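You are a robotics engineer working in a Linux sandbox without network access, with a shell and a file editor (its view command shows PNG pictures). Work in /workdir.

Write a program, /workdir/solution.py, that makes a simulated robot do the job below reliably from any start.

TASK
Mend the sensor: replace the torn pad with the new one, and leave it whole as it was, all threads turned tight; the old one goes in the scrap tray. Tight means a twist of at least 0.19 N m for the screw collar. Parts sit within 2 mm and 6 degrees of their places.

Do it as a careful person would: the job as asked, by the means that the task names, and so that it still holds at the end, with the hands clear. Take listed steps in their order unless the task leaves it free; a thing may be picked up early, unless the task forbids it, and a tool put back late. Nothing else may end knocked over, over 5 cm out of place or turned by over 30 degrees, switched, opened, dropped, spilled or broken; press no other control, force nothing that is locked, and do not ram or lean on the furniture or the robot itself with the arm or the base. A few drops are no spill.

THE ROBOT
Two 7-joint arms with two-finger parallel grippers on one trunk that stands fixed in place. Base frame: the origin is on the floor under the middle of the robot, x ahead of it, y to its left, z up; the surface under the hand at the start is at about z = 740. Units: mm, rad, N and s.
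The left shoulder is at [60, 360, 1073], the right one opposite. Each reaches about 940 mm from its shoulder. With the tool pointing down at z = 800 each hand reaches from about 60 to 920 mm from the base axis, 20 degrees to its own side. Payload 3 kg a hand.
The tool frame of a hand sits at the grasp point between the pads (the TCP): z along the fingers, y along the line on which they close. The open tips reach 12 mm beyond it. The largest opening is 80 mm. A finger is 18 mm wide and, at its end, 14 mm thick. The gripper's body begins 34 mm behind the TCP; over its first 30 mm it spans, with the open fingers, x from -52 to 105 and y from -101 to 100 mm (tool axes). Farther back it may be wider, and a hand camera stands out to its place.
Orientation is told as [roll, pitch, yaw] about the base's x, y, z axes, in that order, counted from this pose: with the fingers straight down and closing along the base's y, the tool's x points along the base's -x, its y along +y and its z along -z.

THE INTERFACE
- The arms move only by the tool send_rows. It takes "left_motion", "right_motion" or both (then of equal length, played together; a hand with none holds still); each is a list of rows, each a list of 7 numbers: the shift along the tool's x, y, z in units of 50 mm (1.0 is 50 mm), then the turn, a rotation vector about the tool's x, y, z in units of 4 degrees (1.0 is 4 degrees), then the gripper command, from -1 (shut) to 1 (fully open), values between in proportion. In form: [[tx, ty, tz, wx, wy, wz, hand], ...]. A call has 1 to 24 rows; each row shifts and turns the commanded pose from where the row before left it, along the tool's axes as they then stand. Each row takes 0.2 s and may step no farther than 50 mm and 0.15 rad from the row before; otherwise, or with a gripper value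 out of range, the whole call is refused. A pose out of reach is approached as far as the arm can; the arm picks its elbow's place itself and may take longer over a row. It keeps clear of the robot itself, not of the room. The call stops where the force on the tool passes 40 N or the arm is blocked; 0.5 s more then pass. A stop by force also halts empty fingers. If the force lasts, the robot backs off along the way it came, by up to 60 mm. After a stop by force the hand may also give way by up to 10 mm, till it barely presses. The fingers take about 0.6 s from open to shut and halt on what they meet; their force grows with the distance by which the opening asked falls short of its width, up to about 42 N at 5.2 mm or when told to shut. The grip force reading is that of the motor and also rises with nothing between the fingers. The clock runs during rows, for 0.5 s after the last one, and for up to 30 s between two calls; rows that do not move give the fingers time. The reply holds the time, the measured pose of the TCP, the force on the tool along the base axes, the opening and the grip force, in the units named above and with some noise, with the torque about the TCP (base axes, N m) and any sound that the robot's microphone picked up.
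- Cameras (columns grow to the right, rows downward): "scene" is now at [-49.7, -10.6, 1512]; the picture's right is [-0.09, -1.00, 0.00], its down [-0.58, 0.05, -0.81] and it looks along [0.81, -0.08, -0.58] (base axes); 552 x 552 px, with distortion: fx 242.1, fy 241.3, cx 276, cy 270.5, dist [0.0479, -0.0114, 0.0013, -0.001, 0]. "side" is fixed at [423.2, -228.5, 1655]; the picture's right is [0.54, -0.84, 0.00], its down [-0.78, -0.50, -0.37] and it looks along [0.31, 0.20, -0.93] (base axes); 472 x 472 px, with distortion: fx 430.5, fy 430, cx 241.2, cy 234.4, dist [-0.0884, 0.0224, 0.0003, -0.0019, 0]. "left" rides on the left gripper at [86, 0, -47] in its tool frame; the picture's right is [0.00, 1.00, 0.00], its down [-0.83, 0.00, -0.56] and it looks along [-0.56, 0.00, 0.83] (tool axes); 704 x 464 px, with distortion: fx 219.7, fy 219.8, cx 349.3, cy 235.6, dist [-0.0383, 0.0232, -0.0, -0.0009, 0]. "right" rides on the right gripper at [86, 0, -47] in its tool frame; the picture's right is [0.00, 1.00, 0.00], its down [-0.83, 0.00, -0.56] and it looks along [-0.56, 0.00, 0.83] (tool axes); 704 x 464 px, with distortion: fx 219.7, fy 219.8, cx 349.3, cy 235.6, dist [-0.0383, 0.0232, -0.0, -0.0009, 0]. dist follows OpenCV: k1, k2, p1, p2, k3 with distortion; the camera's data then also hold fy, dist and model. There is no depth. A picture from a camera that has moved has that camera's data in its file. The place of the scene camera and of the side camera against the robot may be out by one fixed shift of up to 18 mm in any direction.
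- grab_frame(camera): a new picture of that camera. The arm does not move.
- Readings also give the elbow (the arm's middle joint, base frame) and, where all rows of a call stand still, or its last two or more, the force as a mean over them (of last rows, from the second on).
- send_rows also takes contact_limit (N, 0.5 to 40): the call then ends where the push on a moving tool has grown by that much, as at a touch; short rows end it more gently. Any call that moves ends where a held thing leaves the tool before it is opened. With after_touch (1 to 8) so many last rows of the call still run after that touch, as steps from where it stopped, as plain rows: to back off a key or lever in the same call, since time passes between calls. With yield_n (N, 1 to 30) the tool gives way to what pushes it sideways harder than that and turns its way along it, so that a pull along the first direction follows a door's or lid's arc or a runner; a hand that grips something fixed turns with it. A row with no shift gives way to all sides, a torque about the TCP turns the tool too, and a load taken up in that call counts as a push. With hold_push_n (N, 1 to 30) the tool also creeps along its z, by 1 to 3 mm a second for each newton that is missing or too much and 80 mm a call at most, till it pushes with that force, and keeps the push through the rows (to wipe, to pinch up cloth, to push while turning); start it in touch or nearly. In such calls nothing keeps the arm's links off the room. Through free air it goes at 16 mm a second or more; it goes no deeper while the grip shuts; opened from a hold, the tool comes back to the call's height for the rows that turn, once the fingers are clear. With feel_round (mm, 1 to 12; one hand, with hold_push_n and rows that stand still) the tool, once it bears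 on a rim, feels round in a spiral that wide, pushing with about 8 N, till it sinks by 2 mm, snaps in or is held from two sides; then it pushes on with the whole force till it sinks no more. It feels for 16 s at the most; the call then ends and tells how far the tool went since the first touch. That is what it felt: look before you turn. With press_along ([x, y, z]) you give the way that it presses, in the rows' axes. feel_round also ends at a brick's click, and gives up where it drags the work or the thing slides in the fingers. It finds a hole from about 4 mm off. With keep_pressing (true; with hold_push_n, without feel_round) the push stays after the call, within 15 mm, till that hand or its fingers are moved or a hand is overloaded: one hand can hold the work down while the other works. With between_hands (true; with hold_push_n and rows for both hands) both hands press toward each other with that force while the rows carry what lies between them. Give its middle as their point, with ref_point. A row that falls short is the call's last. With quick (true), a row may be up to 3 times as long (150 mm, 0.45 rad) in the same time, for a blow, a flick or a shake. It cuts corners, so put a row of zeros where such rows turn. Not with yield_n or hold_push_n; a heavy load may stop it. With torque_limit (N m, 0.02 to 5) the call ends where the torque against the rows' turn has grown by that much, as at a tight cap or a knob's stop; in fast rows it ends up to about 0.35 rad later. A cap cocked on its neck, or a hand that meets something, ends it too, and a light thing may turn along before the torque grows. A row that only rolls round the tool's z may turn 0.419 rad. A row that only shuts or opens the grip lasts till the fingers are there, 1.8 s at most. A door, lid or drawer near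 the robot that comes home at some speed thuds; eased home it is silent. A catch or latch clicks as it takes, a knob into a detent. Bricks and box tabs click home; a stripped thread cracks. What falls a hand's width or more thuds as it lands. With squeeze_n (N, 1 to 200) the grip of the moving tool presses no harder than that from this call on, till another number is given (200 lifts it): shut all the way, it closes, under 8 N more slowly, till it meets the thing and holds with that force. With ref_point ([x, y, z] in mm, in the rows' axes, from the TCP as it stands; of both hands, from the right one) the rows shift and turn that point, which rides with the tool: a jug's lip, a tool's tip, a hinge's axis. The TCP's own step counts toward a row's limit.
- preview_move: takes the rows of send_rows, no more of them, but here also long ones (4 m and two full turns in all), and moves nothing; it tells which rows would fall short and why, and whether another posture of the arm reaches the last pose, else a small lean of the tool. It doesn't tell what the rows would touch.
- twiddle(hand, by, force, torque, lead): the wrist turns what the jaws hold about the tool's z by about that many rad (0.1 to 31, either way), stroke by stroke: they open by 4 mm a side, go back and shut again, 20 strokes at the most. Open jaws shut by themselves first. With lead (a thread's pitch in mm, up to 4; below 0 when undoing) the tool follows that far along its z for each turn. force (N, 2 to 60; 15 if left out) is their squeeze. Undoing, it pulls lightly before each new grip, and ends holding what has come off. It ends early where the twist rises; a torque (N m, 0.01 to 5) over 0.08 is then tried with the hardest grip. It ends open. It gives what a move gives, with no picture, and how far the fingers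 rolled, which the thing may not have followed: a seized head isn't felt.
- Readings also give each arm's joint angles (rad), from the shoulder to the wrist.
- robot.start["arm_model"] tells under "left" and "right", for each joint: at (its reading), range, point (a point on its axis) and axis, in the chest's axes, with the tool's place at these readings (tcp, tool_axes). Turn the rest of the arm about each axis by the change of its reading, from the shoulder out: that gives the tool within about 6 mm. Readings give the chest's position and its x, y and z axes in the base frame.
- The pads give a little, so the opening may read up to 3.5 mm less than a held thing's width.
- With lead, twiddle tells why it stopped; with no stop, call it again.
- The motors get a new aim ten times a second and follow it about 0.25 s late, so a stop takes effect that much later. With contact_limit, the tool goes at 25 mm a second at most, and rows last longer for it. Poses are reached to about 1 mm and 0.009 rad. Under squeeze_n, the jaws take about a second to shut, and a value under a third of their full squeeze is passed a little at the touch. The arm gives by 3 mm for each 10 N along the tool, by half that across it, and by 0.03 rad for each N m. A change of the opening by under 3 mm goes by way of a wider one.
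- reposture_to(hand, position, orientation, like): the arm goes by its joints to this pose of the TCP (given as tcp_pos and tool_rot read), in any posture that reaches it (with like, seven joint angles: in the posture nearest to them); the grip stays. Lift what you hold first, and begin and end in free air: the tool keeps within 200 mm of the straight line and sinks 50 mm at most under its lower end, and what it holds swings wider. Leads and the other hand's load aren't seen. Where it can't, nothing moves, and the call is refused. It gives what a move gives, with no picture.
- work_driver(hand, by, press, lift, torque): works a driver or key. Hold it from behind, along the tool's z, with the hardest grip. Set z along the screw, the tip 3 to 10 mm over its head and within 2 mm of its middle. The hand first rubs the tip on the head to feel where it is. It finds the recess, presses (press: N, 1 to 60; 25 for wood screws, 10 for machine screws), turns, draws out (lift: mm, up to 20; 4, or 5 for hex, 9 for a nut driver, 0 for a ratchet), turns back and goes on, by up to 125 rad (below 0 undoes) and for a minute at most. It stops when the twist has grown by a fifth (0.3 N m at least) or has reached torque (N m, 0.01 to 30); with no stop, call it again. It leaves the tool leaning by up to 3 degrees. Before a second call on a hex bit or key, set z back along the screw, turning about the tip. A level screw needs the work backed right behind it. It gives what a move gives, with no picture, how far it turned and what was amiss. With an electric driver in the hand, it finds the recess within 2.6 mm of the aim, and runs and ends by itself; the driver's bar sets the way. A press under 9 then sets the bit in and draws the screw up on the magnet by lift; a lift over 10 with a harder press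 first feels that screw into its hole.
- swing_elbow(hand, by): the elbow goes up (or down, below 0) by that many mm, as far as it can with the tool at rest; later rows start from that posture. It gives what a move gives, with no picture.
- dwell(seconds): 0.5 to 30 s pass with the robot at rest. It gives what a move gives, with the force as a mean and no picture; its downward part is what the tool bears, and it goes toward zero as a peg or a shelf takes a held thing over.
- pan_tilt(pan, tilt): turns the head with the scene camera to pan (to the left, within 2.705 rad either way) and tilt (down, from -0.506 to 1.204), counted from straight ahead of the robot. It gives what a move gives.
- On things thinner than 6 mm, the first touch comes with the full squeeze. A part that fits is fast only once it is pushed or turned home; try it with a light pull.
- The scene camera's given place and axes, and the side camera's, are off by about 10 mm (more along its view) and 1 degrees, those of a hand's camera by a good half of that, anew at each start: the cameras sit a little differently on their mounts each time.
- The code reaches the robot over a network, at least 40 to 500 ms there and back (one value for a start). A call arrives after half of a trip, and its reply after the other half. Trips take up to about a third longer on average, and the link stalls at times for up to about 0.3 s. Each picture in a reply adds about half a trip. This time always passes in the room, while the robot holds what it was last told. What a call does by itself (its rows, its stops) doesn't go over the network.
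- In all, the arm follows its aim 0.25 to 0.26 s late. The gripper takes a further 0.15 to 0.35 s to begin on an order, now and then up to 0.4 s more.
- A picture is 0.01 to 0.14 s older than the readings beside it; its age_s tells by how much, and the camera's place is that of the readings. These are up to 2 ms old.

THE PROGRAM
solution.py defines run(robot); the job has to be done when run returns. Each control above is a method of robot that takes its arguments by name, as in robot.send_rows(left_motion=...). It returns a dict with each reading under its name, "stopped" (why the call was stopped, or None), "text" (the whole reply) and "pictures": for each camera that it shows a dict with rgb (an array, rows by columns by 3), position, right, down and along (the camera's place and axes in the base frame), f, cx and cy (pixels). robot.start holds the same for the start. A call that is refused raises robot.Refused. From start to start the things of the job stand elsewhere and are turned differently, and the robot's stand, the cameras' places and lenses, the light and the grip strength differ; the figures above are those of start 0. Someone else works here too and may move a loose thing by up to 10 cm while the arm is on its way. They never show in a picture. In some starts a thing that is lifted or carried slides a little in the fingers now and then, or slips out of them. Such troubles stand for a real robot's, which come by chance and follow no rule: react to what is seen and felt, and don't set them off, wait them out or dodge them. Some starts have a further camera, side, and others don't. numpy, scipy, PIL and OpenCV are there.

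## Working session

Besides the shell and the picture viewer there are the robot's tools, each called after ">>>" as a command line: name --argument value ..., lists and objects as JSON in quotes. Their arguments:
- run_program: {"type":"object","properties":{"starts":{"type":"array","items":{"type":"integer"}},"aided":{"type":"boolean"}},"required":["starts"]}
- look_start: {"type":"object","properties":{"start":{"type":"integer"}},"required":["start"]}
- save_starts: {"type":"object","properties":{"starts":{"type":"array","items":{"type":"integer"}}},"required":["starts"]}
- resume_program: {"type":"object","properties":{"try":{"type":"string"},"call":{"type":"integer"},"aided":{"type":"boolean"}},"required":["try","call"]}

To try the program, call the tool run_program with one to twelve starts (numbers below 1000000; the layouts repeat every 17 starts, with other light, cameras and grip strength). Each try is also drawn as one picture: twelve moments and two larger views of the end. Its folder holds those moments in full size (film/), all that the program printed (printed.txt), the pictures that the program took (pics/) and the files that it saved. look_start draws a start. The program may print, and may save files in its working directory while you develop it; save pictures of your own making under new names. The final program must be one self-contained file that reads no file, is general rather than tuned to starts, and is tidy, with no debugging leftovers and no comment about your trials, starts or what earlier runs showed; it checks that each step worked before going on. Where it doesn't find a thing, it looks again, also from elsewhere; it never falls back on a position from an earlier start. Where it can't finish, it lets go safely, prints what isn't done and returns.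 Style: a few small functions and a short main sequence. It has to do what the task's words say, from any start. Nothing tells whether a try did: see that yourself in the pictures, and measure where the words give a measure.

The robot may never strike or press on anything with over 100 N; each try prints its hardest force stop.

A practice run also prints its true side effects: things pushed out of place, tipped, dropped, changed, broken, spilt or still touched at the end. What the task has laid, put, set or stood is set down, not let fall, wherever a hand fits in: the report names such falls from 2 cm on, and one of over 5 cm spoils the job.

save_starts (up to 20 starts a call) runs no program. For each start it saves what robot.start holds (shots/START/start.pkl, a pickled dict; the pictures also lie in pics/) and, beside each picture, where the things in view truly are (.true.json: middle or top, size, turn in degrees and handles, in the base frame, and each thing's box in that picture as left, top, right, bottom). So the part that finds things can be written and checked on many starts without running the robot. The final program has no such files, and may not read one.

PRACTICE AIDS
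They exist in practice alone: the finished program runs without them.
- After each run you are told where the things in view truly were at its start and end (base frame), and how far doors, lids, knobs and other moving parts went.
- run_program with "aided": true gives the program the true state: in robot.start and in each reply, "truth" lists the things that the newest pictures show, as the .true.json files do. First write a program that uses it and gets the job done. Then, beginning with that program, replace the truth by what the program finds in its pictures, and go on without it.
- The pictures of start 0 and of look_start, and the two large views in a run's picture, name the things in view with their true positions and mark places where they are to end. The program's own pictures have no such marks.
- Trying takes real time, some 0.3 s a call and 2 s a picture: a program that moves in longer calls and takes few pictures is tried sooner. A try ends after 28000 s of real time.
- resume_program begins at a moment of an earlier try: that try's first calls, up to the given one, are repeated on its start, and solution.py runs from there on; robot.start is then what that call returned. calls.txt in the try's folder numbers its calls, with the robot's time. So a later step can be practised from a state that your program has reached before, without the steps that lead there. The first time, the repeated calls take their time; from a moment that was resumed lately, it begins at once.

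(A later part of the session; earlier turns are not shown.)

View /workdir/runs/026_start101/film.png

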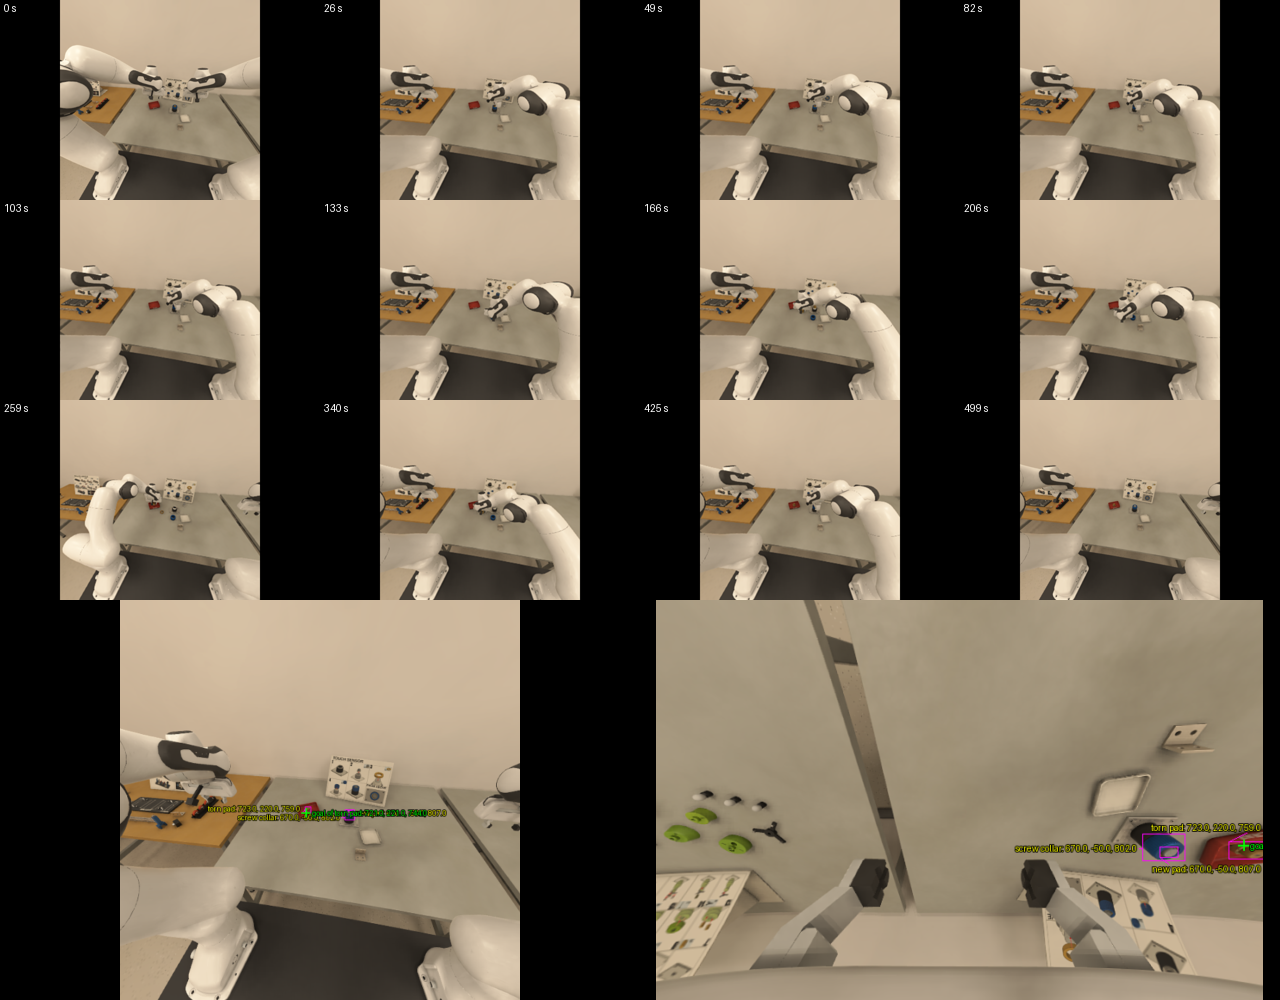

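>>> run_program --starts '[102,103,104,105,106,107,108,109,110,111,112,113]'

```text
start 102: the program ran to its end; ended at 619 s after 308 calls; force stops 0; side effects: none; picture: runs/027_start102/film.png
truly, at the start (base frame, mm): new pad middle [783.0, -282.0, 755.0], turned 145.0 degrees; clamp ring middle [720.0, -150.0, 810.0], turned -90.0 degrees; screw collar middle [720.0, -150.0, 802.0], turned -90.0 degrees; torn pad middle [720.0, -150.0, 807.0], turned -90.0 degrees; scrap top [698.0, 128.0, 744.0], turned -62.0 degrees; cradle bracket middle [480.0, -210.0, 760.0], turned 91.0 degrees; scrap tray middle [698.0, 128.0, 754.0], turned -62.0 degrees; spares dish middle [592.0, -343.0, 747.0], turned -81.0 degrees
truly, at the end (base frame, mm): new pad middle [720.0, -150.0, 807.0], turned 145.0 degrees; clamp ring middle [720.0, -150.0, 810.0], turned -125.0 degrees; screw collar middle [720.0, -150.0, 802.0], turned -48.0 degrees; torn pad middle [698.0, 128.0, 759.0], turned -91.0 degrees; scrap top [698.0, 128.0, 744.0], turned -62.0 degrees; spares dish middle [592.0, -343.0, 747.0], turned -81.0 degrees
Trouble: the clamp ring is no longer where it was seen.
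The sensor is mended.

start 103: the program ran to its end; ended at 564 s after 295 calls; force stops 0; side effects: none; picture: runs/027_start103/film.png
truly, at the start (base frame, mm): new pad middle [534.0, 44.0, 755.0], turned 128.0 degrees; clamp ring middle [670.0, 50.0, 810.0], turned -90.0 degrees; screw collar middle [670.0, 50.0, 802.0], turned -90.0 degrees; torn pad middle [670.0, 50.0, 807.0], turned -90.0 degrees; scrap top [586.0, 260.0, 744.0], turned -94.0 degrees; spares dish middle [656.0, -140.0, 747.0], turned -90.0 degrees; cradle bracket middle [430.0, -10.0, 760.0], turned 91.0 degrees; scrap tray middle [586.0, 260.0, 754.0], turned -94.0 degrees
truly, at the end (base frame, mm): new pad middle [670.0, 50.0, 807.0], turned 128.0 degrees; clamp ring middle [670.0, 50.0, 810.0], turned -90.0 degrees; screw collar middle [670.0, 50.0, 802.0], turned -47.0 degrees; torn pad middle [588.0, 259.0, 759.0], turned -90.0 degrees; scrap top [586.0, 260.0, 744.0], turned -94.0 degrees; scrap tray middle [586.0, 260.0, 754.0], turned -94.0 degrees
The sensor is mended.

start 104: the program ran to its end; ended at 550 s after 298 calls; force stops 0; side effects: none; picture: runs/027_start104/film.png
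truly, at the start (base frame, mm): new pad middle [832.0, -226.0, 755.0], turned 126.0 degrees; clamp ring middle [770.0, -50.0, 810.0], turned -90.0 degrees; screw collar middle [770.0, -50.0, 802.0], turned -90.0 degrees; torn pad middle [770.0, -50.0, 807.0], turned -90.0 degrees; scrap top [762.0, 180.0, 744.0], turned -65.0 degrees; scrap tray middle [762.0, 180.0, 754.0], turned -65.0 degrees; spares dish middle [668.0, -251.0, 747.0], turned -75.0 degrees; cradle bracket middle [530.0, -110.0, 760.0], turned 91.0 degrees
truly, at the end (base frame, mm): new pad middle [770.0, -50.0, 807.0], turned 126.0 degrees; clamp ring middle [770.0, -51.0, 810.0], turned -90.0 degrees; screw collar middle [770.0, -50.0, 802.0], turned -44.0 degrees; torn pad middle [764.0, 180.0, 759.0], turned -90.0 degrees; scrap top [762.0, 180.0, 744.0], turned -65.0 degrees
The sensor is mended.

start 105: the program ran to its end; ended at 478 s after 300 calls; force stops 0; side effects: none; picture: runs/027_start105/film.png
truly, at the start (base frame, mm): new pad middle [521.0, -44.0, 755.0], turned -67.0 degrees; clamp ring middle [670.0, -50.0, 810.0], turned -90.0 degrees; screw collar middle [670.0, -50.0, 802.0], turned -90.0 degrees; torn pad middle [670.0, -50.0, 807.0], turned -90.0 degrees; scrap top [671.0, 227.0, 744.0], turned -107.0 degrees; spares dish middle [688.0, -260.0, 747.0], turned -92.0 degrees; scrap tray middle [671.0, 227.0, 754.0], turned -107.0 degrees; cradle bracket middle [430.0, -110.0, 760.0], turned 91.0 degrees; touch sensor leaflet middle [899.0, 2.0, 873.0], turned -87.0 degrees
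truly, at the end (base frame, mm): new pad middle [670.0, -50.0, 807.0], turned -67.0 degrees; clamp ring middle [670.0, -50.0, 810.0], turned -90.0 degrees; screw collar middle [670.0, -50.0, 802.0], turned -44.0 degrees; torn pad middle [674.0, 226.0, 759.0], turned -90.0 degrees; scrap top [671.0, 227.0, 744.0], turned -107.0 degrees
The sensor is mended.

start 106: the program ran to its end; ended at 528 s after 305 calls; force stops 0; side effects: none; picture: runs/027_start106/film.png
truly, at the start (base frame, mm): new pad middle [558.0, 93.0, 755.0], turned -40.0 degrees; clamp ring middle [670.0, 50.0, 810.0], turned -90.0 degrees; screw collar middle [670.0, 50.0, 802.0], turned -90.0 degrees; torn pad middle [670.0, 50.0, 807.0], turned -90.0 degrees; scrap top [575.0, 292.0, 744.0], turned -124.0 degrees; scrap tray middle [575.0, 292.0, 754.0], turned -124.0 degrees; spares dish middle [704.0, -109.0, 747.0], turned -89.0 degrees; cradle bracket middle [430.0, -10.0, 760.0], turned 92.0 degrees; touch sensor leaflet middle [860.0, 173.0, 873.0], turned -92.0 degrees
truly, at the end (base frame, mm): new pad middle [670.0, 51.0, 807.0], turned -39.0 degrees; clamp ring middle [670.0, 50.0, 810.0], turned -134.0 degrees; screw collar middle [670.0, 50.0, 802.0], turned -43.0 degrees; torn pad middle [576.0, 291.0, 759.0], turned -90.0 degrees; scrap top [575.0, 292.0, 744.0], turned -124.0 degrees; scrap tray middle [575.0, 292.0, 754.0], turned -124.0 degrees
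Trouble: the clamp ring is not rightly between the fingers.
The sensor is mended.

start 107: the program ran to its end; ended at 498 s after 291 calls; force stops 0; side effects: none; picture: runs/027_start107/film.png
truly, at the start (base frame, mm): new pad middle [571.0, -419.0, 755.0], turned -170.0 degrees; clamp ring middle [720.0, -150.0, 810.0], turned -90.0 degrees; screw collar middle [720.0, -150.0, 802.0], turned -90.0 degrees; torn pad middle [720.0, -150.0, 807.0], turned -90.0 degrees; scrap top [622.0, -36.0, 744.0], turned -117.0 degrees; scrap tray middle [622.0, -36.0, 754.0], turned -117.0 degrees; cradle bracket middle [480.0, -210.0, 760.0], turned 92.0 degrees; spares dish middle [670.0, -284.0, 747.0], turned -99.0 degrees
truly, at the end (base frame, mm): new pad middle [720.0, -150.0, 807.0], turned -168.0 degrees; clamp ring middle [719.0, -149.0, 810.0], turned -90.0 degrees; screw collar middle [720.0, -150.0, 802.0], turned -84.0 degrees; torn pad middle [624.0, -36.0, 759.0], turned -90.0 degrees; scrap top [622.0, -36.0, 744.0], turned -117.0 degrees
Trouble: the screw collar met something on its way down.
The sensor is mended.

start 108: the program ran to its end; ended at 485 s after 292 calls; force stops 0; side effects: none; picture: runs/027_start108/film.png
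truly, at the start (base frame, mm): new pad middle [791.0, -60.0, 755.0], turned -16.0 degrees; clamp ring middle [720.0, 0.0, 810.0], turned -90.0 degrees; screw collar middle [720.0, 0.0, 802.0], turned -90.0 degrees; torn pad middle [720.0, 0.0, 807.0], turned -90.0 degrees; scrap top [655.0, 166.0, 744.0], turned -104.0 degrees; scrap tray middle [655.0, 166.0, 754.0], turned -104.0 degrees; spares dish middle [615.0, -193.0, 747.0], turned -70.0 degrees; cradle bracket middle [480.0, -60.0, 760.0], turned 92.0 degrees; touch sensor leaflet middle [975.0, 55.0, 873.0], turned -80.0 degrees
truly, at the end (base frame, mm): new pad middle [719.0, 0.0, 807.0], turned -136.0 degrees; clamp ring middle [719.0, 0.0, 810.0], turned -90.0 degrees; screw collar middle [720.0, 0.0, 802.0], turned -45.0 degrees; torn pad middle [657.0, 165.0, 759.0], turned -91.0 degrees; scrap top [655.0, 166.0, 744.0], turned -104.0 degrees
The sensor is mended.

start 109: the program ran to its end; ended at 588 s after 299 calls; force stops 0; side effects: none; picture: runs/027_start109/film.png
truly, at the start (base frame, mm): new pad middle [774.0, -51.0, 755.0], turned -140.0 degrees; clamp ring middle [670.0, 50.0, 810.0], turned -90.0 degrees; screw collar middle [670.0, 50.0, 802.0], turned -90.0 degrees; torn pad middle [670.0, 50.0, 807.0], turned -90.0 degrees; scrap top [649.0, 228.0, 744.0], turned -64.0 degrees; spares dish middle [590.0, -100.0, 747.0], turned -105.0 degrees; scrap tray middle [649.0, 228.0, 754.0], turned -64.0 degrees; cradle bracket middle [430.0, -10.0, 760.0], turned 91.0 degrees; touch sensor leaflet middle [973.0, -41.0, 873.0], turned -91.0 degrees
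truly, at the end (base frame, mm): new pad middle [670.0, 50.0, 807.0], turned -169.0 degrees; clamp ring middle [670.0, 50.0, 810.0], turned -90.0 degrees; screw collar middle [670.0, 50.0, 802.0], turned -50.0 degrees; torn pad middle [651.0, 228.0, 759.0], turned -90.0 degrees; scrap top [649.0, 228.0, 744.0], turned -64.0 degrees
The sensor is mended.

start 110: the program ran to its end; ended at 461 s after 260 calls; force stops 0; side effects: none; picture: runs/027_start110/film.png
truly, at the start (base frame, mm): new pad middle [722.0, -274.0, 755.0], turned 48.0 degrees; clamp ring middle [670.0, -150.0, 810.0], turned -90.0 degrees; screw collar middle [670.0, -150.0, 802.0], turned -90.0 degrees; torn pad middle [670.0, -150.0, 807.0], turned -90.0 degrees; scrap top [653.0, 50.0, 744.0], turned -98.0 degrees; spares dish middle [607.0, -313.0, 747.0], turned -90.0 degrees; cradle bracket middle [430.0, -210.0, 760.0], turned 92.0 degrees; scrap tray middle [653.0, 50.0, 754.0], turned -98.0 degrees
truly, at the end (base frame, mm): new pad middle [670.0, -150.0, 807.0], turned 35.0 degrees; clamp ring middle [670.0, -149.0, 810.0], turned -93.0 degrees; screw collar middle [670.0, -150.0, 802.0], turned -44.0 degrees; torn pad middle [654.0, 50.0, 759.0], turned -82.0 degrees; scrap top [653.0, 50.0, 744.0], turned -98.0 degrees; spares dish middle [607.0, -313.0, 747.0], turned -90.0 degrees; roller middle [590.0, 825.0, 770.0], turned -90.0 degrees
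The sensor is mended.

start 111: the program ran to its end; ended at 520 s after 268 calls; force stops 0; side effects: none; picture: runs/027_start111/film.png
truly, at the start (base frame, mm): new pad middle [548.0, -194.0, 755.0], turned -25.0 degrees; clamp ring middle [670.0, -100.0, 810.0], turned -90.0 degrees; screw collar middle [670.0, -100.0, 802.0], turned -90.0 degrees; torn pad middle [670.0, -100.0, 807.0], turned -90.0 degrees; scrap top [651.0, 51.0, 744.0], turned -94.0 degrees; scrap tray middle [651.0, 51.0, 754.0], turned -94.0 degrees; cradle bracket middle [430.0, -160.0, 760.0], turned 91.0 degrees; spares dish middle [654.0, -335.0, 747.0], turned -73.0 degrees; touch sensor leaflet middle [882.0, -44.0, 873.0], turned -91.0 degrees
truly, at the end (base frame, mm): new pad middle [670.0, -101.0, 807.0], turned -23.0 degrees; clamp ring middle [670.0, -101.0, 810.0], turned -83.0 degrees; screw collar middle [670.0, -100.0, 802.0], turned -47.0 degrees; torn pad middle [652.0, 50.0, 759.0], turned -97.0 degrees; scrap top [651.0, 51.0, 744.0], turned -94.0 degrees; spares dish middle [654.0, -335.0, 747.0], turned -73.0 degrees
The sensor is mended.

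start 112: the program ran to its end; ended at 578 s after 306 calls; force stops 0; side effects: none; picture: runs/027_start112/film.png
truly, at the start (base frame, mm): new pad middle [740.0, -239.0, 755.0], turned 176.0 degrees; clamp ring middle [670.0, -150.0, 810.0], turned -90.0 degrees; screw collar middle [670.0, -150.0, 802.0], turned -90.0 degrees; torn pad middle [670.0, -150.0, 807.0], turned -90.0 degrees; scrap top [743.0, 48.0, 744.0], turned -77.0 degrees; cradle bracket middle [430.0, -210.0, 760.0], turned 91.0 degrees; spares dish middle [594.0, -321.0, 747.0], turned -111.0 degrees; scrap tray middle [743.0, 48.0, 754.0], turned -77.0 degrees
truly, at the end (base frame, mm): new pad middle [670.0, -150.0, 807.0], turned 133.0 degrees; clamp ring middle [670.0, -149.0, 810.0], turned -93.0 degrees; screw collar middle [670.0, -150.0, 802.0], turned -48.0 degrees; torn pad middle [744.0, 48.0, 759.0], turned -90.0 degrees; scrap top [743.0, 48.0, 744.0], turned -77.0 degrees; spares dish middle [594.0, -321.0, 747.0], turned -111.0 degrees; roller middle [590.0, 825.0, 770.0], turned -90.0 degrees
Trouble: the new pad is no longer where it was seen.
The sensor is mended.

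start 113: the program ran to its end; ended at 407 s after 260 calls; force stops 0; side effects: none; picture: runs/027_start113/film.png
truly, at the start (base frame, mm): new pad middle [540.0, -173.0, 755.0], turned 154.0 degrees; clamp ring middle [670.0, -150.0, 810.0], turned -90.0 degrees; screw collar middle [670.0, -150.0, 802.0], turned -90.0 degrees; torn pad middle [670.0, -150.0, 807.0], turned -90.0 degrees; scrap top [661.0, 24.0, 744.0], turned -71.0 degrees; cradle bracket middle [430.0, -210.0, 760.0], turned 91.0 degrees; spares dish middle [608.0, -361.0, 747.0], turned -110.0 degrees; scrap tray middle [661.0, 24.0, 754.0], turned -71.0 degrees
truly, at the end (base frame, mm): new pad middle [670.0, -149.0, 807.0], turned 154.0 degrees; clamp ring middle [669.0, -150.0, 810.0], turned -86.0 degrees; screw collar middle [670.0, -150.0, 802.0], turned -46.0 degrees; torn pad middle [662.0, 23.0, 759.0], turned -90.0 degrees; scrap top [661.0, 24.0, 744.0], turned -71.0 degrees; spares dish middle [608.0, -361.0, 747.0], turned -110.0 degrees; roller middle [590.0, 825.0, 770.0], turned -90.0 degrees
The sensor is mended.
```

```bash
cd /workdir && cat runs/027_start107/printed.txt && tail -60 runs/027_start107/calls.txt | cut -c1-220
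```

```text
Trouble: the screw collar met something on its way down.
The sensor is mended.
232 387.2 s send_rows
233 389.0 s send_rows
234 392.8 s send_rows
235 394.6 s send_rows
236 398.0 s send_rows
237 399.2 s send_rows
238 399.3 s grab_frame
239 401.2 s send_rows
240 403.0 s send_rows
241 405.0 s send_rows
242 407.0 s send_rows
243 409.0 s send_rows
244 411.0 s send_rows
245 412.1 s send_rows
246 415.9 s send_rows
247 417.2 s send_rows
248 419.6 s send_rows
249 420.8 s send_rows
250 422.4 s send_rows
251 426.2 s send_rows
252 427.8 s send_rows
253 430.2 s send_rows
254 431.8 s send_rows
255 435.6 s send_rows
256 437.2 s send_rows
257 439.4 s send_rows
258 440.6 s send_rows
259 442.4 s send_rows
260 446.2 s send_rows
261 447.8 s send_rows
262 450.2 s send_rows
263 451.4 s send_rows
264 453.2 s send_rows
265 457.0 s send_rows
266 458.2 s send_rows
267 460.6 s send_rows
268 462.2 s send_rows
269 466.1 s send_rows
270 467.8 s send_rows
271 470.2 s send_rows
272 471.8 s send_rows
273 474.7 s send_rows
274 475.9 s send_rows
275 477.1 s send_rows
276 478.3 s send_rows
277 479.9 s send_rows
278 480.7 s send_rows
279 481.5 s send_rows
280 482.3 s send_rows
281 483.1 s send_rows
282 483.9 s send_rows
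283 484.7 s send_rows
284 485.5 s send_rows
285 486.7 s send_rows
286 488.3 s send_rows
287 490.7 s send_rows
288 490.8 s grab_frame
289 494.4 s send_rows
290 494.4 s grab_frame
291 498.4 s send_rows
```

```bash
cd /workdir && cat solution.py | sed -n 1,480p
```

```text
"""Mends the touch sensor: collar, ring and torn pad come off, the new pad, ring and collar go on.

All parts are round, so each is found by fitting its profile to the edges in a hand camera's picture.
Lengths are in mm; a part's pose is its foot (the middle of its underside) and its axis."""
from collections import namedtuple
from contextlib import suppress

import cv2
import numpy as np
from scipy import ndimage, optimize
from scipy.spatial.transform import Rotation

UP = np.array([0., 0., 1.])
DOWN = np.diag([-1., 1., -1.])    # the tool's axes with the fingers pointing down
TABLE_GUESS = 740.        # the table's height until it has been felt
TIPS = 12.3               # the fingertips' length beyond the TCP
TRAVEL = 120.             # the TCP's height over the table that clears all things on it
WIDEST = 80.              # the fingers' largest opening
PITCH, THREAD = 1.5, 4.5  # the pitch of the collar's thread, and its length
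TIGHT = 0.3               # N m; well over the 0.19 that is asked for
STROKE = (-70., 90.)      # the yaws, in degrees, between which the hand turns the collar
TRAY_SIZE, TRAY_FLOOR, TRAY_RIM = (110., 140.), 4., 28.
PALM = np.array([[x, y, -34.] for x in (-52, 105) for y in (-101, 101)])    # its corners, in the tool's axes
STILL = np.zeros(3), np.zeros(3)

Pose = namedtuple('Pose', 'foot axis')


class Mishap(Exception):
    """A step went wrong; it may be tried again."""


# Geometry

def unit(v):
    return v / np.maximum(np.linalg.norm(v, axis=-1, keepdims=True), 1e-9)


def apart(a, b):
    """The distance in the table's plane."""
    return np.linalg.norm(np.asarray(a)[..., :2] - np.asarray(b)[..., :2], axis=-1)


def tilt(axis):
    return np.degrees(np.arccos(np.clip(axis[2], -1, 1)))


def turned(rotvec):
    return Rotation.from_rotvec(rotvec).as_matrix()


def upright_to(axis):
    """The least turn that takes the vertical to axis."""
    cross = np.cross(UP, axis)
    sine = np.linalg.norm(cross)
    return turned((cross / sine if sine > 1e-6 else np.array([1., 0, 0])) * np.arctan2(sine, axis[2]))


def tool_axes(yaw=0., pitch=0., roll=0.):
    return Rotation.from_euler('xyz', [roll, pitch, yaw], degrees=True).as_matrix() @ DOWN


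def yaw_of(axes):
    return np.degrees(np.arctan2(-axes[0, 1], axes[1, 1]))


def circle(radius, height, count=24):
    a = np.linspace(0, 2 * np.pi, count, endpoint=False)
    return np.stack([radius * np.cos(a), radius * np.sin(a), np.full(count, float(height))], 1)


class Shape:
    """A round part: its profile (radius, height), counter-clockwise, the corners that always show as edges,
    and the slope of its axis when it lies on its side."""

    def __init__(self, profile, marked, lying=0.):
        self.profile, self.marked, self.lying = np.array(profile, float), marked, lying
        self.radius, self.height = self.profile.max(0)
        solid = np.zeros((int(self.height * 4) + 4, int(self.radius * 4) + 4), np.uint8)
        cv2.fillPoly(solid, [np.round(self.profile * 4 + 1).astype(np.int32)], 1)
        self.solid = cv2.erode(solid, np.ones((3, 3), np.uint8))

    def flipped(self, pose):
        return Pose(pose.foot + self.height * pose.axis, -pose.axis)

    def rim(self, pose):
        return circle(self.radius, self.height) @ upright_to(pose.axis).T + pose.foot

    def lowest(self, pose):
        """The height of the part's lowest point."""
        return pose.foot[2] + (self.profile @ [-np.hypot(*pose.axis[:2]), pose.axis[2]]).min()

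    def resting(self, point, axis):
        """The pose with that axis in which the part rests on the point."""
        pose = Pose(point - self.height / 2 * axis, axis)
        return Pose(pose.foot + (point[2] - self.lowest(pose)) * UP, axis)

    def outline(self, eye, spacing):
        """Points and tangents of the edges that are seen from eye, all in the part's own frame."""
        far, bearing = np.hypot(*eye[:2]), np.arctan2(eye[1], eye[0])
        sides = np.roll(self.profile, -1, 0) - self.profile
        points, tangents = [], []
        for k, (r, z) in enumerate(self.profile):
            a = np.linspace(0, 2 * np.pi, int(2 * np.pi * r / spacing), endpoint=False)
            facing = [dz * (far * np.cos(a - bearing) - r) - dr * (eye[2] - z) for dr, dz in sides[[k - 1, k]]]
            a = a[(facing[0] * facing[1] < 0) | (k in self.marked)]
            points.append(np.stack([r * np.cos(a), r * np.sin(a), np.full_like(a, z)], 1))
            tangents.append(np.stack([-np.sin(a), np.cos(a), 0 * a], 1))
            if sides[k, 1] > 5 and far > r:
                heights = z + np.arange(1, sides[k, 1] - 0.5, spacing * np.linalg.norm(eye) / far)
                for a in bearing + np.arccos(r / far) * np.array([-1, 1]):
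                    points.append([r * np.cos(a), r * np.sin(a), 0] + heights[:, None] * UP)
                    tangents.append(np.tile(UP, (len(heights), 1)))
        points, tangents = np.vstack(points), np.vstack(tangents)
        rays = points[:, None] + unit(eye - points)[:, None] * np.arange(1, 70, 1.5)[:, None]
        rows = np.clip(np.round(rays[..., 2] * 4 + 1), 0, len(self.solid) - 1).astype(int)
        cols = np.clip(np.round(apart(rays, [0, 0]) * 4 + 1), 3, self.solid.shape[1] - 1).astype(int)
        seen = ~self.solid[rows, cols].any(1)
        return points[seen], tangents[seen]


# face: a circle (radius, height) that shows the part's colour; warmth: the range of log(red / blue) there;
# waist, grip: the heights over the foot where the fingers bear and where the TCP then is;
# seat, entry: the foot's heights over the table in the sensor and at its mouth.
Part = namedtuple('Part', 'name shape face warmth waist grip seat entry', defaults=(0, 0, 0, 0))
BLUE, GREY, ORANGE = (-9, -0.6), (-0.45, 0.35), (0.38, 9)
PAD = Shape([(0, 0), (17.5, 0), (18.9, 1.4), (18.9, 13.4), (18, 14.3), (14.3, 14.3), (14.3, 27.2), (13.5, 29.2),
             (11.5, 30), (0, 30)], [3, 5], -0.3)
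TORN_PAD = Part('torn pad', PAD, (10, 28), ORANGE, 10, 19, 52, 57)
NEW_PAD = Part('new pad', PAD, (16, 14), GREY, 10, 19, 52, 57)
RING = Part('clamp ring', Shape([(16.6, 0), (22.5, 0), (22.5, 9.2), (15.1, 9.2)], [2, 3]),
            (19, 9), ORANGE, 5, 13.3, 66, 82)
COLLAR = Part('screw collar', Shape([(25, 0), (27.3, 0), (28.4, 2), (28.4, 30.8), (26.4, 33.4), (18.2, 33.4),
                                     (18.2, 28.6), (25, 28.6)], [5]), (22.5, 33), BLUE, 17, 20, 46, 76)
SENSOR = Part('sensor', Shape([(0, 8.7), (29.7, 8.7), (29.7, 44.5), (28.5, 46), (28.6, 48.4), (28.6, 77), (26.6, 79),
                               (18.2, 79), (18.2, 75), (14.5, 75), (14.5, 79), (13.5, 81), (11.5, 82), (0, 82)],
                              [1, 4, 7]), (22.5, 79), BLUE)
SENSOR_BODY = (30, 12), (30, 24), (30, 35), (30, 46), (23, 57)    # circles (radius, height) round the bare sensor


def grips(part, pose, yaw):
    """TCPs and tool axes that put the fingers round a part; first the straightest, and those nearest to that yaw."""
    end = pose.axis if pose.axis[2] > -0.7 else -pose.axis
    end = UP if tilt(end) < 8 else end
    options = []
    for side in circle(1, 0):
        across = unit(side - (side @ end) * end + 1e-6)
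        for pitch in range(-126, 127, 7):
            axes = np.stack([np.cross(end, across), across, -end], 1) @ turned([0, np.radians(pitch), 0])
            point = pose.foot + part.waist * pose.axis - axes[:, 2] * (part.grip - part.waist if abs(pitch) < 15 else 3)
            tips = point[2] + TIPS * axes[2, 2] - 9 * abs(axes[2, 0])
            point[2] += max(0, part.shape.lowest(pose) + part.grip - TIPS - tips)
            if -85 < yaw_of(axes) < 121 and axes[2, 2] < -0.6:
                options.append((abs(yaw_of(axes) - yaw) + 8 * abs(pitch) + 300 * abs(across[2]), point, axes))
    return [option[1:] for option in sorted(options, key=lambda option: option[0])]


# Pictures

def sample(image, pixels, outside=0.):
    return cv2.remap(image, pixels.astype(np.float32), None, cv2.INTER_LINEAR, borderValue=(outside,) * 4)


class View:
    """A picture, freed of distortion, with its camera's place (mount: its shift and turn from the given place)."""

    def __init__(self, pic, mount):
        self.f, self.c = np.array([pic['f'], pic.get('fy', pic['f'])]), np.array([pic['cx'], pic['cy']])
        matrix = np.array([[self.f[0], 0, self.c[0]], [0, self.f[1], self.c[1]], [0, 0, 1]])
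        rgb = np.asarray(pic['rgb'], np.float32)
        maps = cv2.initUndistortRectifyMap(matrix, np.array(pic.get('dist', np.zeros(5)), float), None, matrix,
                                           rgb.shape[1::-1], cv2.CV_32FC1)
        self.rgb = np.clip(cv2.remap(rgb, *maps, cv2.INTER_CUBIC, borderMode=cv2.BORDER_REPLICATE), 0, 255)
        axes = Rotation.from_matrix(np.array([pic['right'], pic['down'], pic['along']]).T).as_matrix()
        self.given = np.array(pic['position'], float), axes
        self.set_mount(mount)
        soft = cv2.GaussianBlur(self.rgb, (0, 0), 0.7)
        grey = soft.mean(2, keepdims=True)
        tones = np.dstack([grey, 2 * (soft - grey)])
        level = 32 * (cv2.GaussianBlur(grey, (0, 0), 6)[..., None] + 12)
        self.slope = [cv2.Scharr(tones, -1, 1, 0) / level, cv2.Scharr(tones, -1, 0, 1) / level]
        gx, gy = self.slope
        xx, yy, xy = (cv2.GaussianBlur((a * b).sum(2), (0, 0), 0.8) for a, b in ((gx, gx), (gy, gy), (gx, gy)))
        self.grain = np.dstack([xx - yy, 2 * xy]) / (xx + yy + 0.015 ** 2)[..., None]
        ratios = np.log(soft[..., :1] + 4) - np.log(soft[..., 1:] + 4)
        self.redness, self.warmth = np.moveaxis(ratios - np.median(ratios, (0, 1)), 2, 0).copy()

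    def set_mount(self, mount):
        eye, axes = self.given
        self.eye, self.axes = eye + axes @ mount[:3], axes @ turned(mount[3:])

    def project(self, points):
        local = (points - self.eye) @ self.axes
        return local[..., :2] / np.maximum(local[..., 2:], 1) * self.f + self.c

    def on_plane(self, pixel, z):
        ray = np.append((np.asarray(pixel) - self.c) / self.f, 1) @ self.axes.T
        return self.eye + ray * (z - self.eye[2]) / min(ray[2], -1e-3)

    def across(self, pixels, normals):
        """How steeply the tones change along the normals."""
        gx, gy = (sample(slope, pixels) for slope in self.slope)
        return np.linalg.norm(gx * normals[..., :1] + gy * normals[..., 1:], axis=-1)

    def shows_colour(self, part, pose):
        face = self.project(circle(*part.face) @ upright_to(pose.axis).T + pose.foot)
        return part.warmth[0] < np.median(sample(self.warmth, face[None])) < part.warmth[1]


def edges(view, shape, pose, spacing=2.):
    """A part's seen edges: the points in its own frame, their pixels and their normals in the picture."""
    frame = upright_to(pose.axis)
    points, tangents = shape.outline((view.eye - pose.foot) @ frame, spacing)
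    pixels = view.project(points @ frame.T + pose.foot)
    along = unit(view.project((points + 0.1 * tangents) @ frame.T + pose.foot) - pixels)
    return points, pixels, along[:, ::-1] * [1, -1]


def snap_to_edges(view, pixels, normals, reach):
    """The picture's edge next to each pixel, with a weight for how sure it is."""
    steps = np.arange(-reach - 0.5, reach + 0.6, 0.25)
    steep = view.across(pixels[:, None] + normals[:, None] * steps[:, None], normals[:, None])
    steep = ndimage.gaussian_filter1d(steep, 1.5, axis=1, mode='nearest')
    peak = (steep[:, 1:-1] >= steep[:, :-2]) & (steep[:, 1:-1] > steep[:, 2:])
    worth = peak * steep[:, 1:-1] / (steep[:, 1:-1] + 0.03) * np.exp(-0.5 * (steps[1:-1] / reach) ** 2)
    return pixels + normals * steps[worth.argmax(1) + 1, None], worth.max(1)


def agreement(view, shape, pose):
    """From 0 (as by chance) to 1: how well the picture's edges run along the part's."""
    _, pixels, normals = edges(view, shape, pose)
    near = pixels[:, None] + normals[:, None] * np.array([-1, 0, 1.])[:, None]
    across, along = (view.across(near, n[:, None]) ** 2 for n in (normals, normals[:, ::-1] * [1, -1]))
    return float(((across - along).sum(1) / ((across + along).sum(1) + 3 * 0.012 ** 2)).mean())


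def adjust(views, shape, pose_of, start, spread, reaches=(5, 3, 2, 1.5, 1.5)):
    """Fits parameters, each known to within its spread, till the edges of pose_of(parameters) lie on those seen."""
    start, spread = np.array(start, float), np.array(spread, float)
    x = np.zeros(len(start))
    for reach in reaches:
        pose = pose_of(start + x * spread)
        matches = []
        for view in views:
            points, pixels, normals = edges(view, shape, pose)
            matches.append((view, points, normals, *snap_to_edges(view, pixels, normals, reach)))

        def misses(x):
            foot, axis = pose_of(start + x * spread)
            frame = upright_to(axis)
            return np.concatenate([((view.project(points @ frame.T + foot) - found) * normals).sum(1)
                                   for view, points, normals, found, _ in matches])

        sure = np.concatenate([match[4] for match in matches])
        for _ in range(3):
            miss = misses(x)
            slopes = np.stack([(misses(x + 1e-3 * e) - miss) / 1e-3 for e in np.eye(len(x))], 1)
            weighted = slopes.T * (sure / (1 + (2.5 * miss / reach) ** 2) ** 2)
            x = x - np.linalg.solve(weighted @ slopes + np.eye(len(x)), weighted @ miss + x)
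    return start + x * spread


def fit(views, shape, guesses, rise=2., lean=0.03):
    """The agreement and pose of the best fit from these guesses; rise and lean: how unsure height and axis are."""
    fits = []
    for guess in guesses:
        def pose_of(p):
            return Pose(p[:3], upright_to(guess.axis) @ unit(np.append(p[3:], 1)))
        pose = pose_of(adjust(views, shape, pose_of, [*guess.foot, 0, 0], [5, 5, rise, lean, lean]))
        fits.append((min(agreement(view, shape, pose) for view in views), pose))
    return max(fits, key=lambda found: found[0])


def candidates(view, part, near, within):
    """The poses that suit the picture best, with the axis and height of near and within so many mm of it."""
    rows, cols = view.warmth.shape
    tile, rim = 20, 200
    padded = np.pad(view.grain, ((rim, rim), (rim, rim), (0, 0)))
    windows = np.lib.stride_tricks.sliding_window_view(padded, (tile, tile), (0, 1))
    scores = np.zeros((rows + tile, cols + tile), np.float32)
    for v in range(0, rows, tile):
        for u in range(0, cols, tile):
            foot = view.on_plane((u + tile / 2, v + tile / 2), near.foot[2])
            scale = np.linalg.norm(foot - view.eye) / view.f[0]
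            if apart(foot, near.foot) > within + tile * scale or scale > 2.8:
                continue
            _, pixels, n = edges(view, part.shape, Pose(foot, near.axis), max(2., 2 * scale))
            corner = np.clip(np.round(pixels - tile / 2).astype(int) + rim, 0, [cols + rim, rows + rim])
            wanted = np.stack([n[:, 0] ** 2 - n[:, 1] ** 2, 2 * n[:, 0] * n[:, 1]], 1) / len(n)
            scores[v:v + tile, u:u + tile] = np.tensordot(wanted, windows[corner[:, 1], corner[:, 0]], 2)
    peaks = np.argwhere((scores == ndimage.maximum_filter(scores, 7)) & (scores > 0.1))
    peaks = sorted(peaks, key=lambda peak: -scores[tuple(peak)])[:40]
    poses = [Pose(view.on_plane(peak[::-1], near.foot[2]), near.axis) for peak in peaks]
    return [pose for pose in poses if view.shows_colour(part, pose)][:4 + within // 50]


def spot(views, part, guesses, rise=2.):
    """The best fit from these guesses if all pictures show the part there, else None. Standing is likeliest."""
    fits = [fit(views, part.shape, [guess], rise, 0.02 if abs(guess.axis[2]) > 0.99 else 0.15) for guess in guesses]
    fits = [(score + 0.02 * pose.axis[2] + 0.05 * (abs(pose.axis[2]) > 0.998), pose)
            for score, pose in fits if score > 0.6 and views[0].shows_colour(part, pose)]
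    return max(fits, key=lambda found: found[0])[1] if fits else None


def fit_mount(views, part, near):
    """The camera's mount and the part's foot, from several views of the part as it stands at the height of near."""
    seen = []
    for view in views:
        view.set_mount(np.zeros(6))
        guesses = [guess for rise in range(-20, 21, 8)
                   for guess in candidates(view, part, Pose(near + rise * UP, UP), 30)[:1]]
        if not guesses:
            raise Mishap(f'the {part.name} was lost from sight')
        seen.append((fit([view], part.shape, guesses, 8, 1e-4)[1].foot - view.eye) @ view.axes)

    def pose_of(p):
        for view in views:
            view.set_mount(p[2:])
        return Pose(np.append(p[:2], near[2]), UP)

    def misses(p):
        foot = pose_of(p).foot
        offsets = [(foot - view.eye) @ view.axes - at for view, at in zip(views, seen)]
        return np.concatenate(offsets + [p[2:] / spread[2:]])

    spread = np.array([10, 10, 5, 5, 10, 0.01, 0.01, 0.01])
    start = optimize.least_squares(misses, np.append(near[:2], np.zeros(6)), x_scale=spread).x
    p = adjust(views, part.shape, pose_of, start, spread, (3, 2, 1.5, 1.5))
    pose = pose_of(p)
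    if min(agreement(view, part.shape, pose) for view in views) < 0.65:
        raise Mishap(f'the views of the {part.name} do not agree')
    return p[2:], pose.foot


def table_grid(middle, half, step):
    steps = np.arange(-half, half + 1, step)
    return middle + np.stack([*np.meshgrid(steps, steps, indexing='ij'), np.zeros((len(steps),) * 2)], 2)


def spot_tray(view, near):
    """The middle of the red tray's floor, or None; near lies on the table. Its plan is red at both foot and rim."""
    grid = table_grid(near, 500, 2.)
    red = np.logical_and(*(sample(view.redness, view.project(grid + z * UP)) > 0.55 for z in (2, TRAY_RIM - 2)))
    red = cv2.morphologyEx(red.astype(np.uint8), cv2.MORPH_CLOSE, np.ones((7, 7), np.uint8))
    for contour in cv2.findContours(red, cv2.RETR_EXTERNAL, cv2.CHAIN_APPROX_SIMPLE)[0]:
        (col, row), size, _ = cv2.minAreaRect(contour)
        if np.abs(2 * np.sort(size) - TRAY_SIZE).max() < 22:
            return grid[round(row), round(col)] + TRAY_FLOOR * UP
    return None


def free_room(view, grid):
    """For each point of a grid on the table, how far the nearest edge or unseen place is."""
    steep = np.sqrt(sum((slope ** 2).sum(2) for slope in view.slope))
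    cluttered = sample(cv2.dilate(steep, np.ones((2, 2))), view.project(grid), outside=1.) > 0.04
    return ndimage.distance_transform_edt(np.pad(~cluttered, 1))[1:-1, 1:-1] * apart(grid[0, 0], grid[0, 1])


# The robot

class Hand:
    """One arm with its gripper and camera."""

    def __init__(self, robot, side):
        self.robot, self.side = robot, side
        self.shoulder = np.array([60., 360. if side == 'left' else -360., 1073.])
        self.mount, self.calibrated = np.zeros(6), False
        self.opening, self.stopped = WIDEST, None
        self.note(robot.start)

    def note(self, reply):
        self.at = np.array(reply[f'{self.side}_tcp_pos'], float)
        self.axes = tool_axes(*np.degrees(reply[f'{self.side}_tool_rot'])[::-1])
        self.width, self.twist = reply[f'{self.side}_grip_width'], reply[f'{self.side}_wrist_torque'][2]

    def spare_reach(self, point, axes=DOWN):
        """By how much the arm is short of being stretched, with the TCP at point."""
        wrist = point - 207 * axes[:, 2]
        return 714 - np.hypot(apart(wrist, self.shoulder) - 88, wrist[..., 2] - self.shoulder[2])

    def look(self):
        return View(self.robot.grab_frame(camera=self.side)['pictures'][self.side], self.mount)

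    def send(self, steps, **limits):
        """Plays steps (a shift in mm and a turn in rad, along the tool's axes); tells whether none was stopped."""
        rows = [[*map(float, np.divide(shift, 50)), *map(float, np.degrees(turn) / 4), 2 * self.opening / WIDEST - 1]
                for shift, turn in steps]
        for first in range(0, len(rows), 24):
            reply = self.robot.send_rows(**{f'{self.side}_motion': rows[first:first + 24]}, **limits)
            self.note(reply)
            self.stopped = reply['stopped']
            if self.stopped:
                return False
        return True

    def glide(self, point, axes=None, step=40., **limits):
        """Goes straight to a pose; tells whether it was not stopped."""
        shift = point - self.at
        turn = np.zeros(3) if axes is None else Rotation.from_matrix(self.axes.T @ axes).as_rotvec()
        turn = turn * (np.linalg.norm(turn) > 0.012)
        count = int(max(np.linalg.norm(shift) / step, np.linalg.norm(turn) / 0.14)) + 1
        steps = [(shift / count @ self.axes @ turned(turn * k / count), turn / count) for k in range(count)]
        return self.send(steps + [STILL] * 2, **limits)

    def go(self, point, axes=None, within=6., step=40.):
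        """Goes to a pose through free air, and corrects what is left over."""
        for _ in range(3):
            if not self.glide(point, axes, step):
                raise Mishap(self.stopped)
            if np.linalg.norm(self.at - point) < within:
                return
        if np.linalg.norm(self.at - point) > 6:
            raise Mishap(f'the {self.side} arm fell short of its aim')

    def feel(self, point, step=1.5, force=4):
        """Moves gently; tells whether it met something."""
        return not self.glide(point, step=step, contact_limit=force)

    def pull(self, rise):
        """Pulls up lightly; tells whether what is held came along."""
        start = self.at
        self.feel(start + rise * UP, step=2.5, force=8)
        return self.at[2] > start[2] + 2.5

    def jaws(self, opening):
        self.opening = min(opening, WIDEST)
        self.send([STILL], squeeze_n=25)

    def roll(self, degrees, step, sink=0., **limits):
        """Turns clockwise about the tool's axis while sinking by so many mm; tells whether it was not stopped."""
        count = int(np.ceil(abs(degrees) / step))
        return self.send([(UP * sink / count, UP * np.radians(degrees) / count)] * count, **limits)

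    def travel(self, point, axes, lowest):
        """Goes to a pose by a way that stays at or over the height lowest till it is over the pose."""
        if self.at[2] < lowest - 6 and apart(self.at, point) > 8:
            self.go(np.append(self.at[:2], lowest), step=25)
        if point[2] < lowest - 6 and apart(self.at, point) > 8:
            self.go(np.append(point[:2], lowest), axes)
        self.go(point, axes)


class Survey:
    """Finds the things on the table with the hand cameras, and keeps what is known of them."""

    def __init__(self, robot):
        self.hands = [Hand(robot, 'right'), Hand(robot, 'left')]    # the first one works on the sensor
        self.hand = self.hands[0]
        self.table, self.sensor = TABLE_GUESS, None
        self.poses = {}
        self.fallen = False    # whether the part that is sought may have fallen

    def over(self, point, height):
        return np.append(point[:2], self.table + height)

    def seat(self, part):
        return self.over(self.sensor, part.seat)

    def on_sensor(self, pose):
        return apart(pose.foot, self.sensor) < 15

    def travel(self, point, axes=DOWN):
        self.hand.travel(point, axes, self.table + TRAVEL)

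    def park(self, hand):
        hand.travel(self.over(hand.shoulder * 1.5 + [330, 0, 0], 320), DOWN, self.table + TRAVEL)

    def use(self, hand):
        """Makes this hand the working one, with the other out of its way."""
        if hand is not self.hand:
            self.park(self.hand)
            self.hand = hand

    def look_over(self, point, height):
        """A picture from that height in which the point lies well in view, taken from as near as the hand gets."""
        aim = self.over(point, height) - [0.2 * height, 0, 0]
        aim[:2] += unit(aim[:2] - self.hand.shoulder[:2]) * min(self.hand.spare_reach(aim) - 5, 0)
        self.travel(aim)
        return self.hand.look()
```

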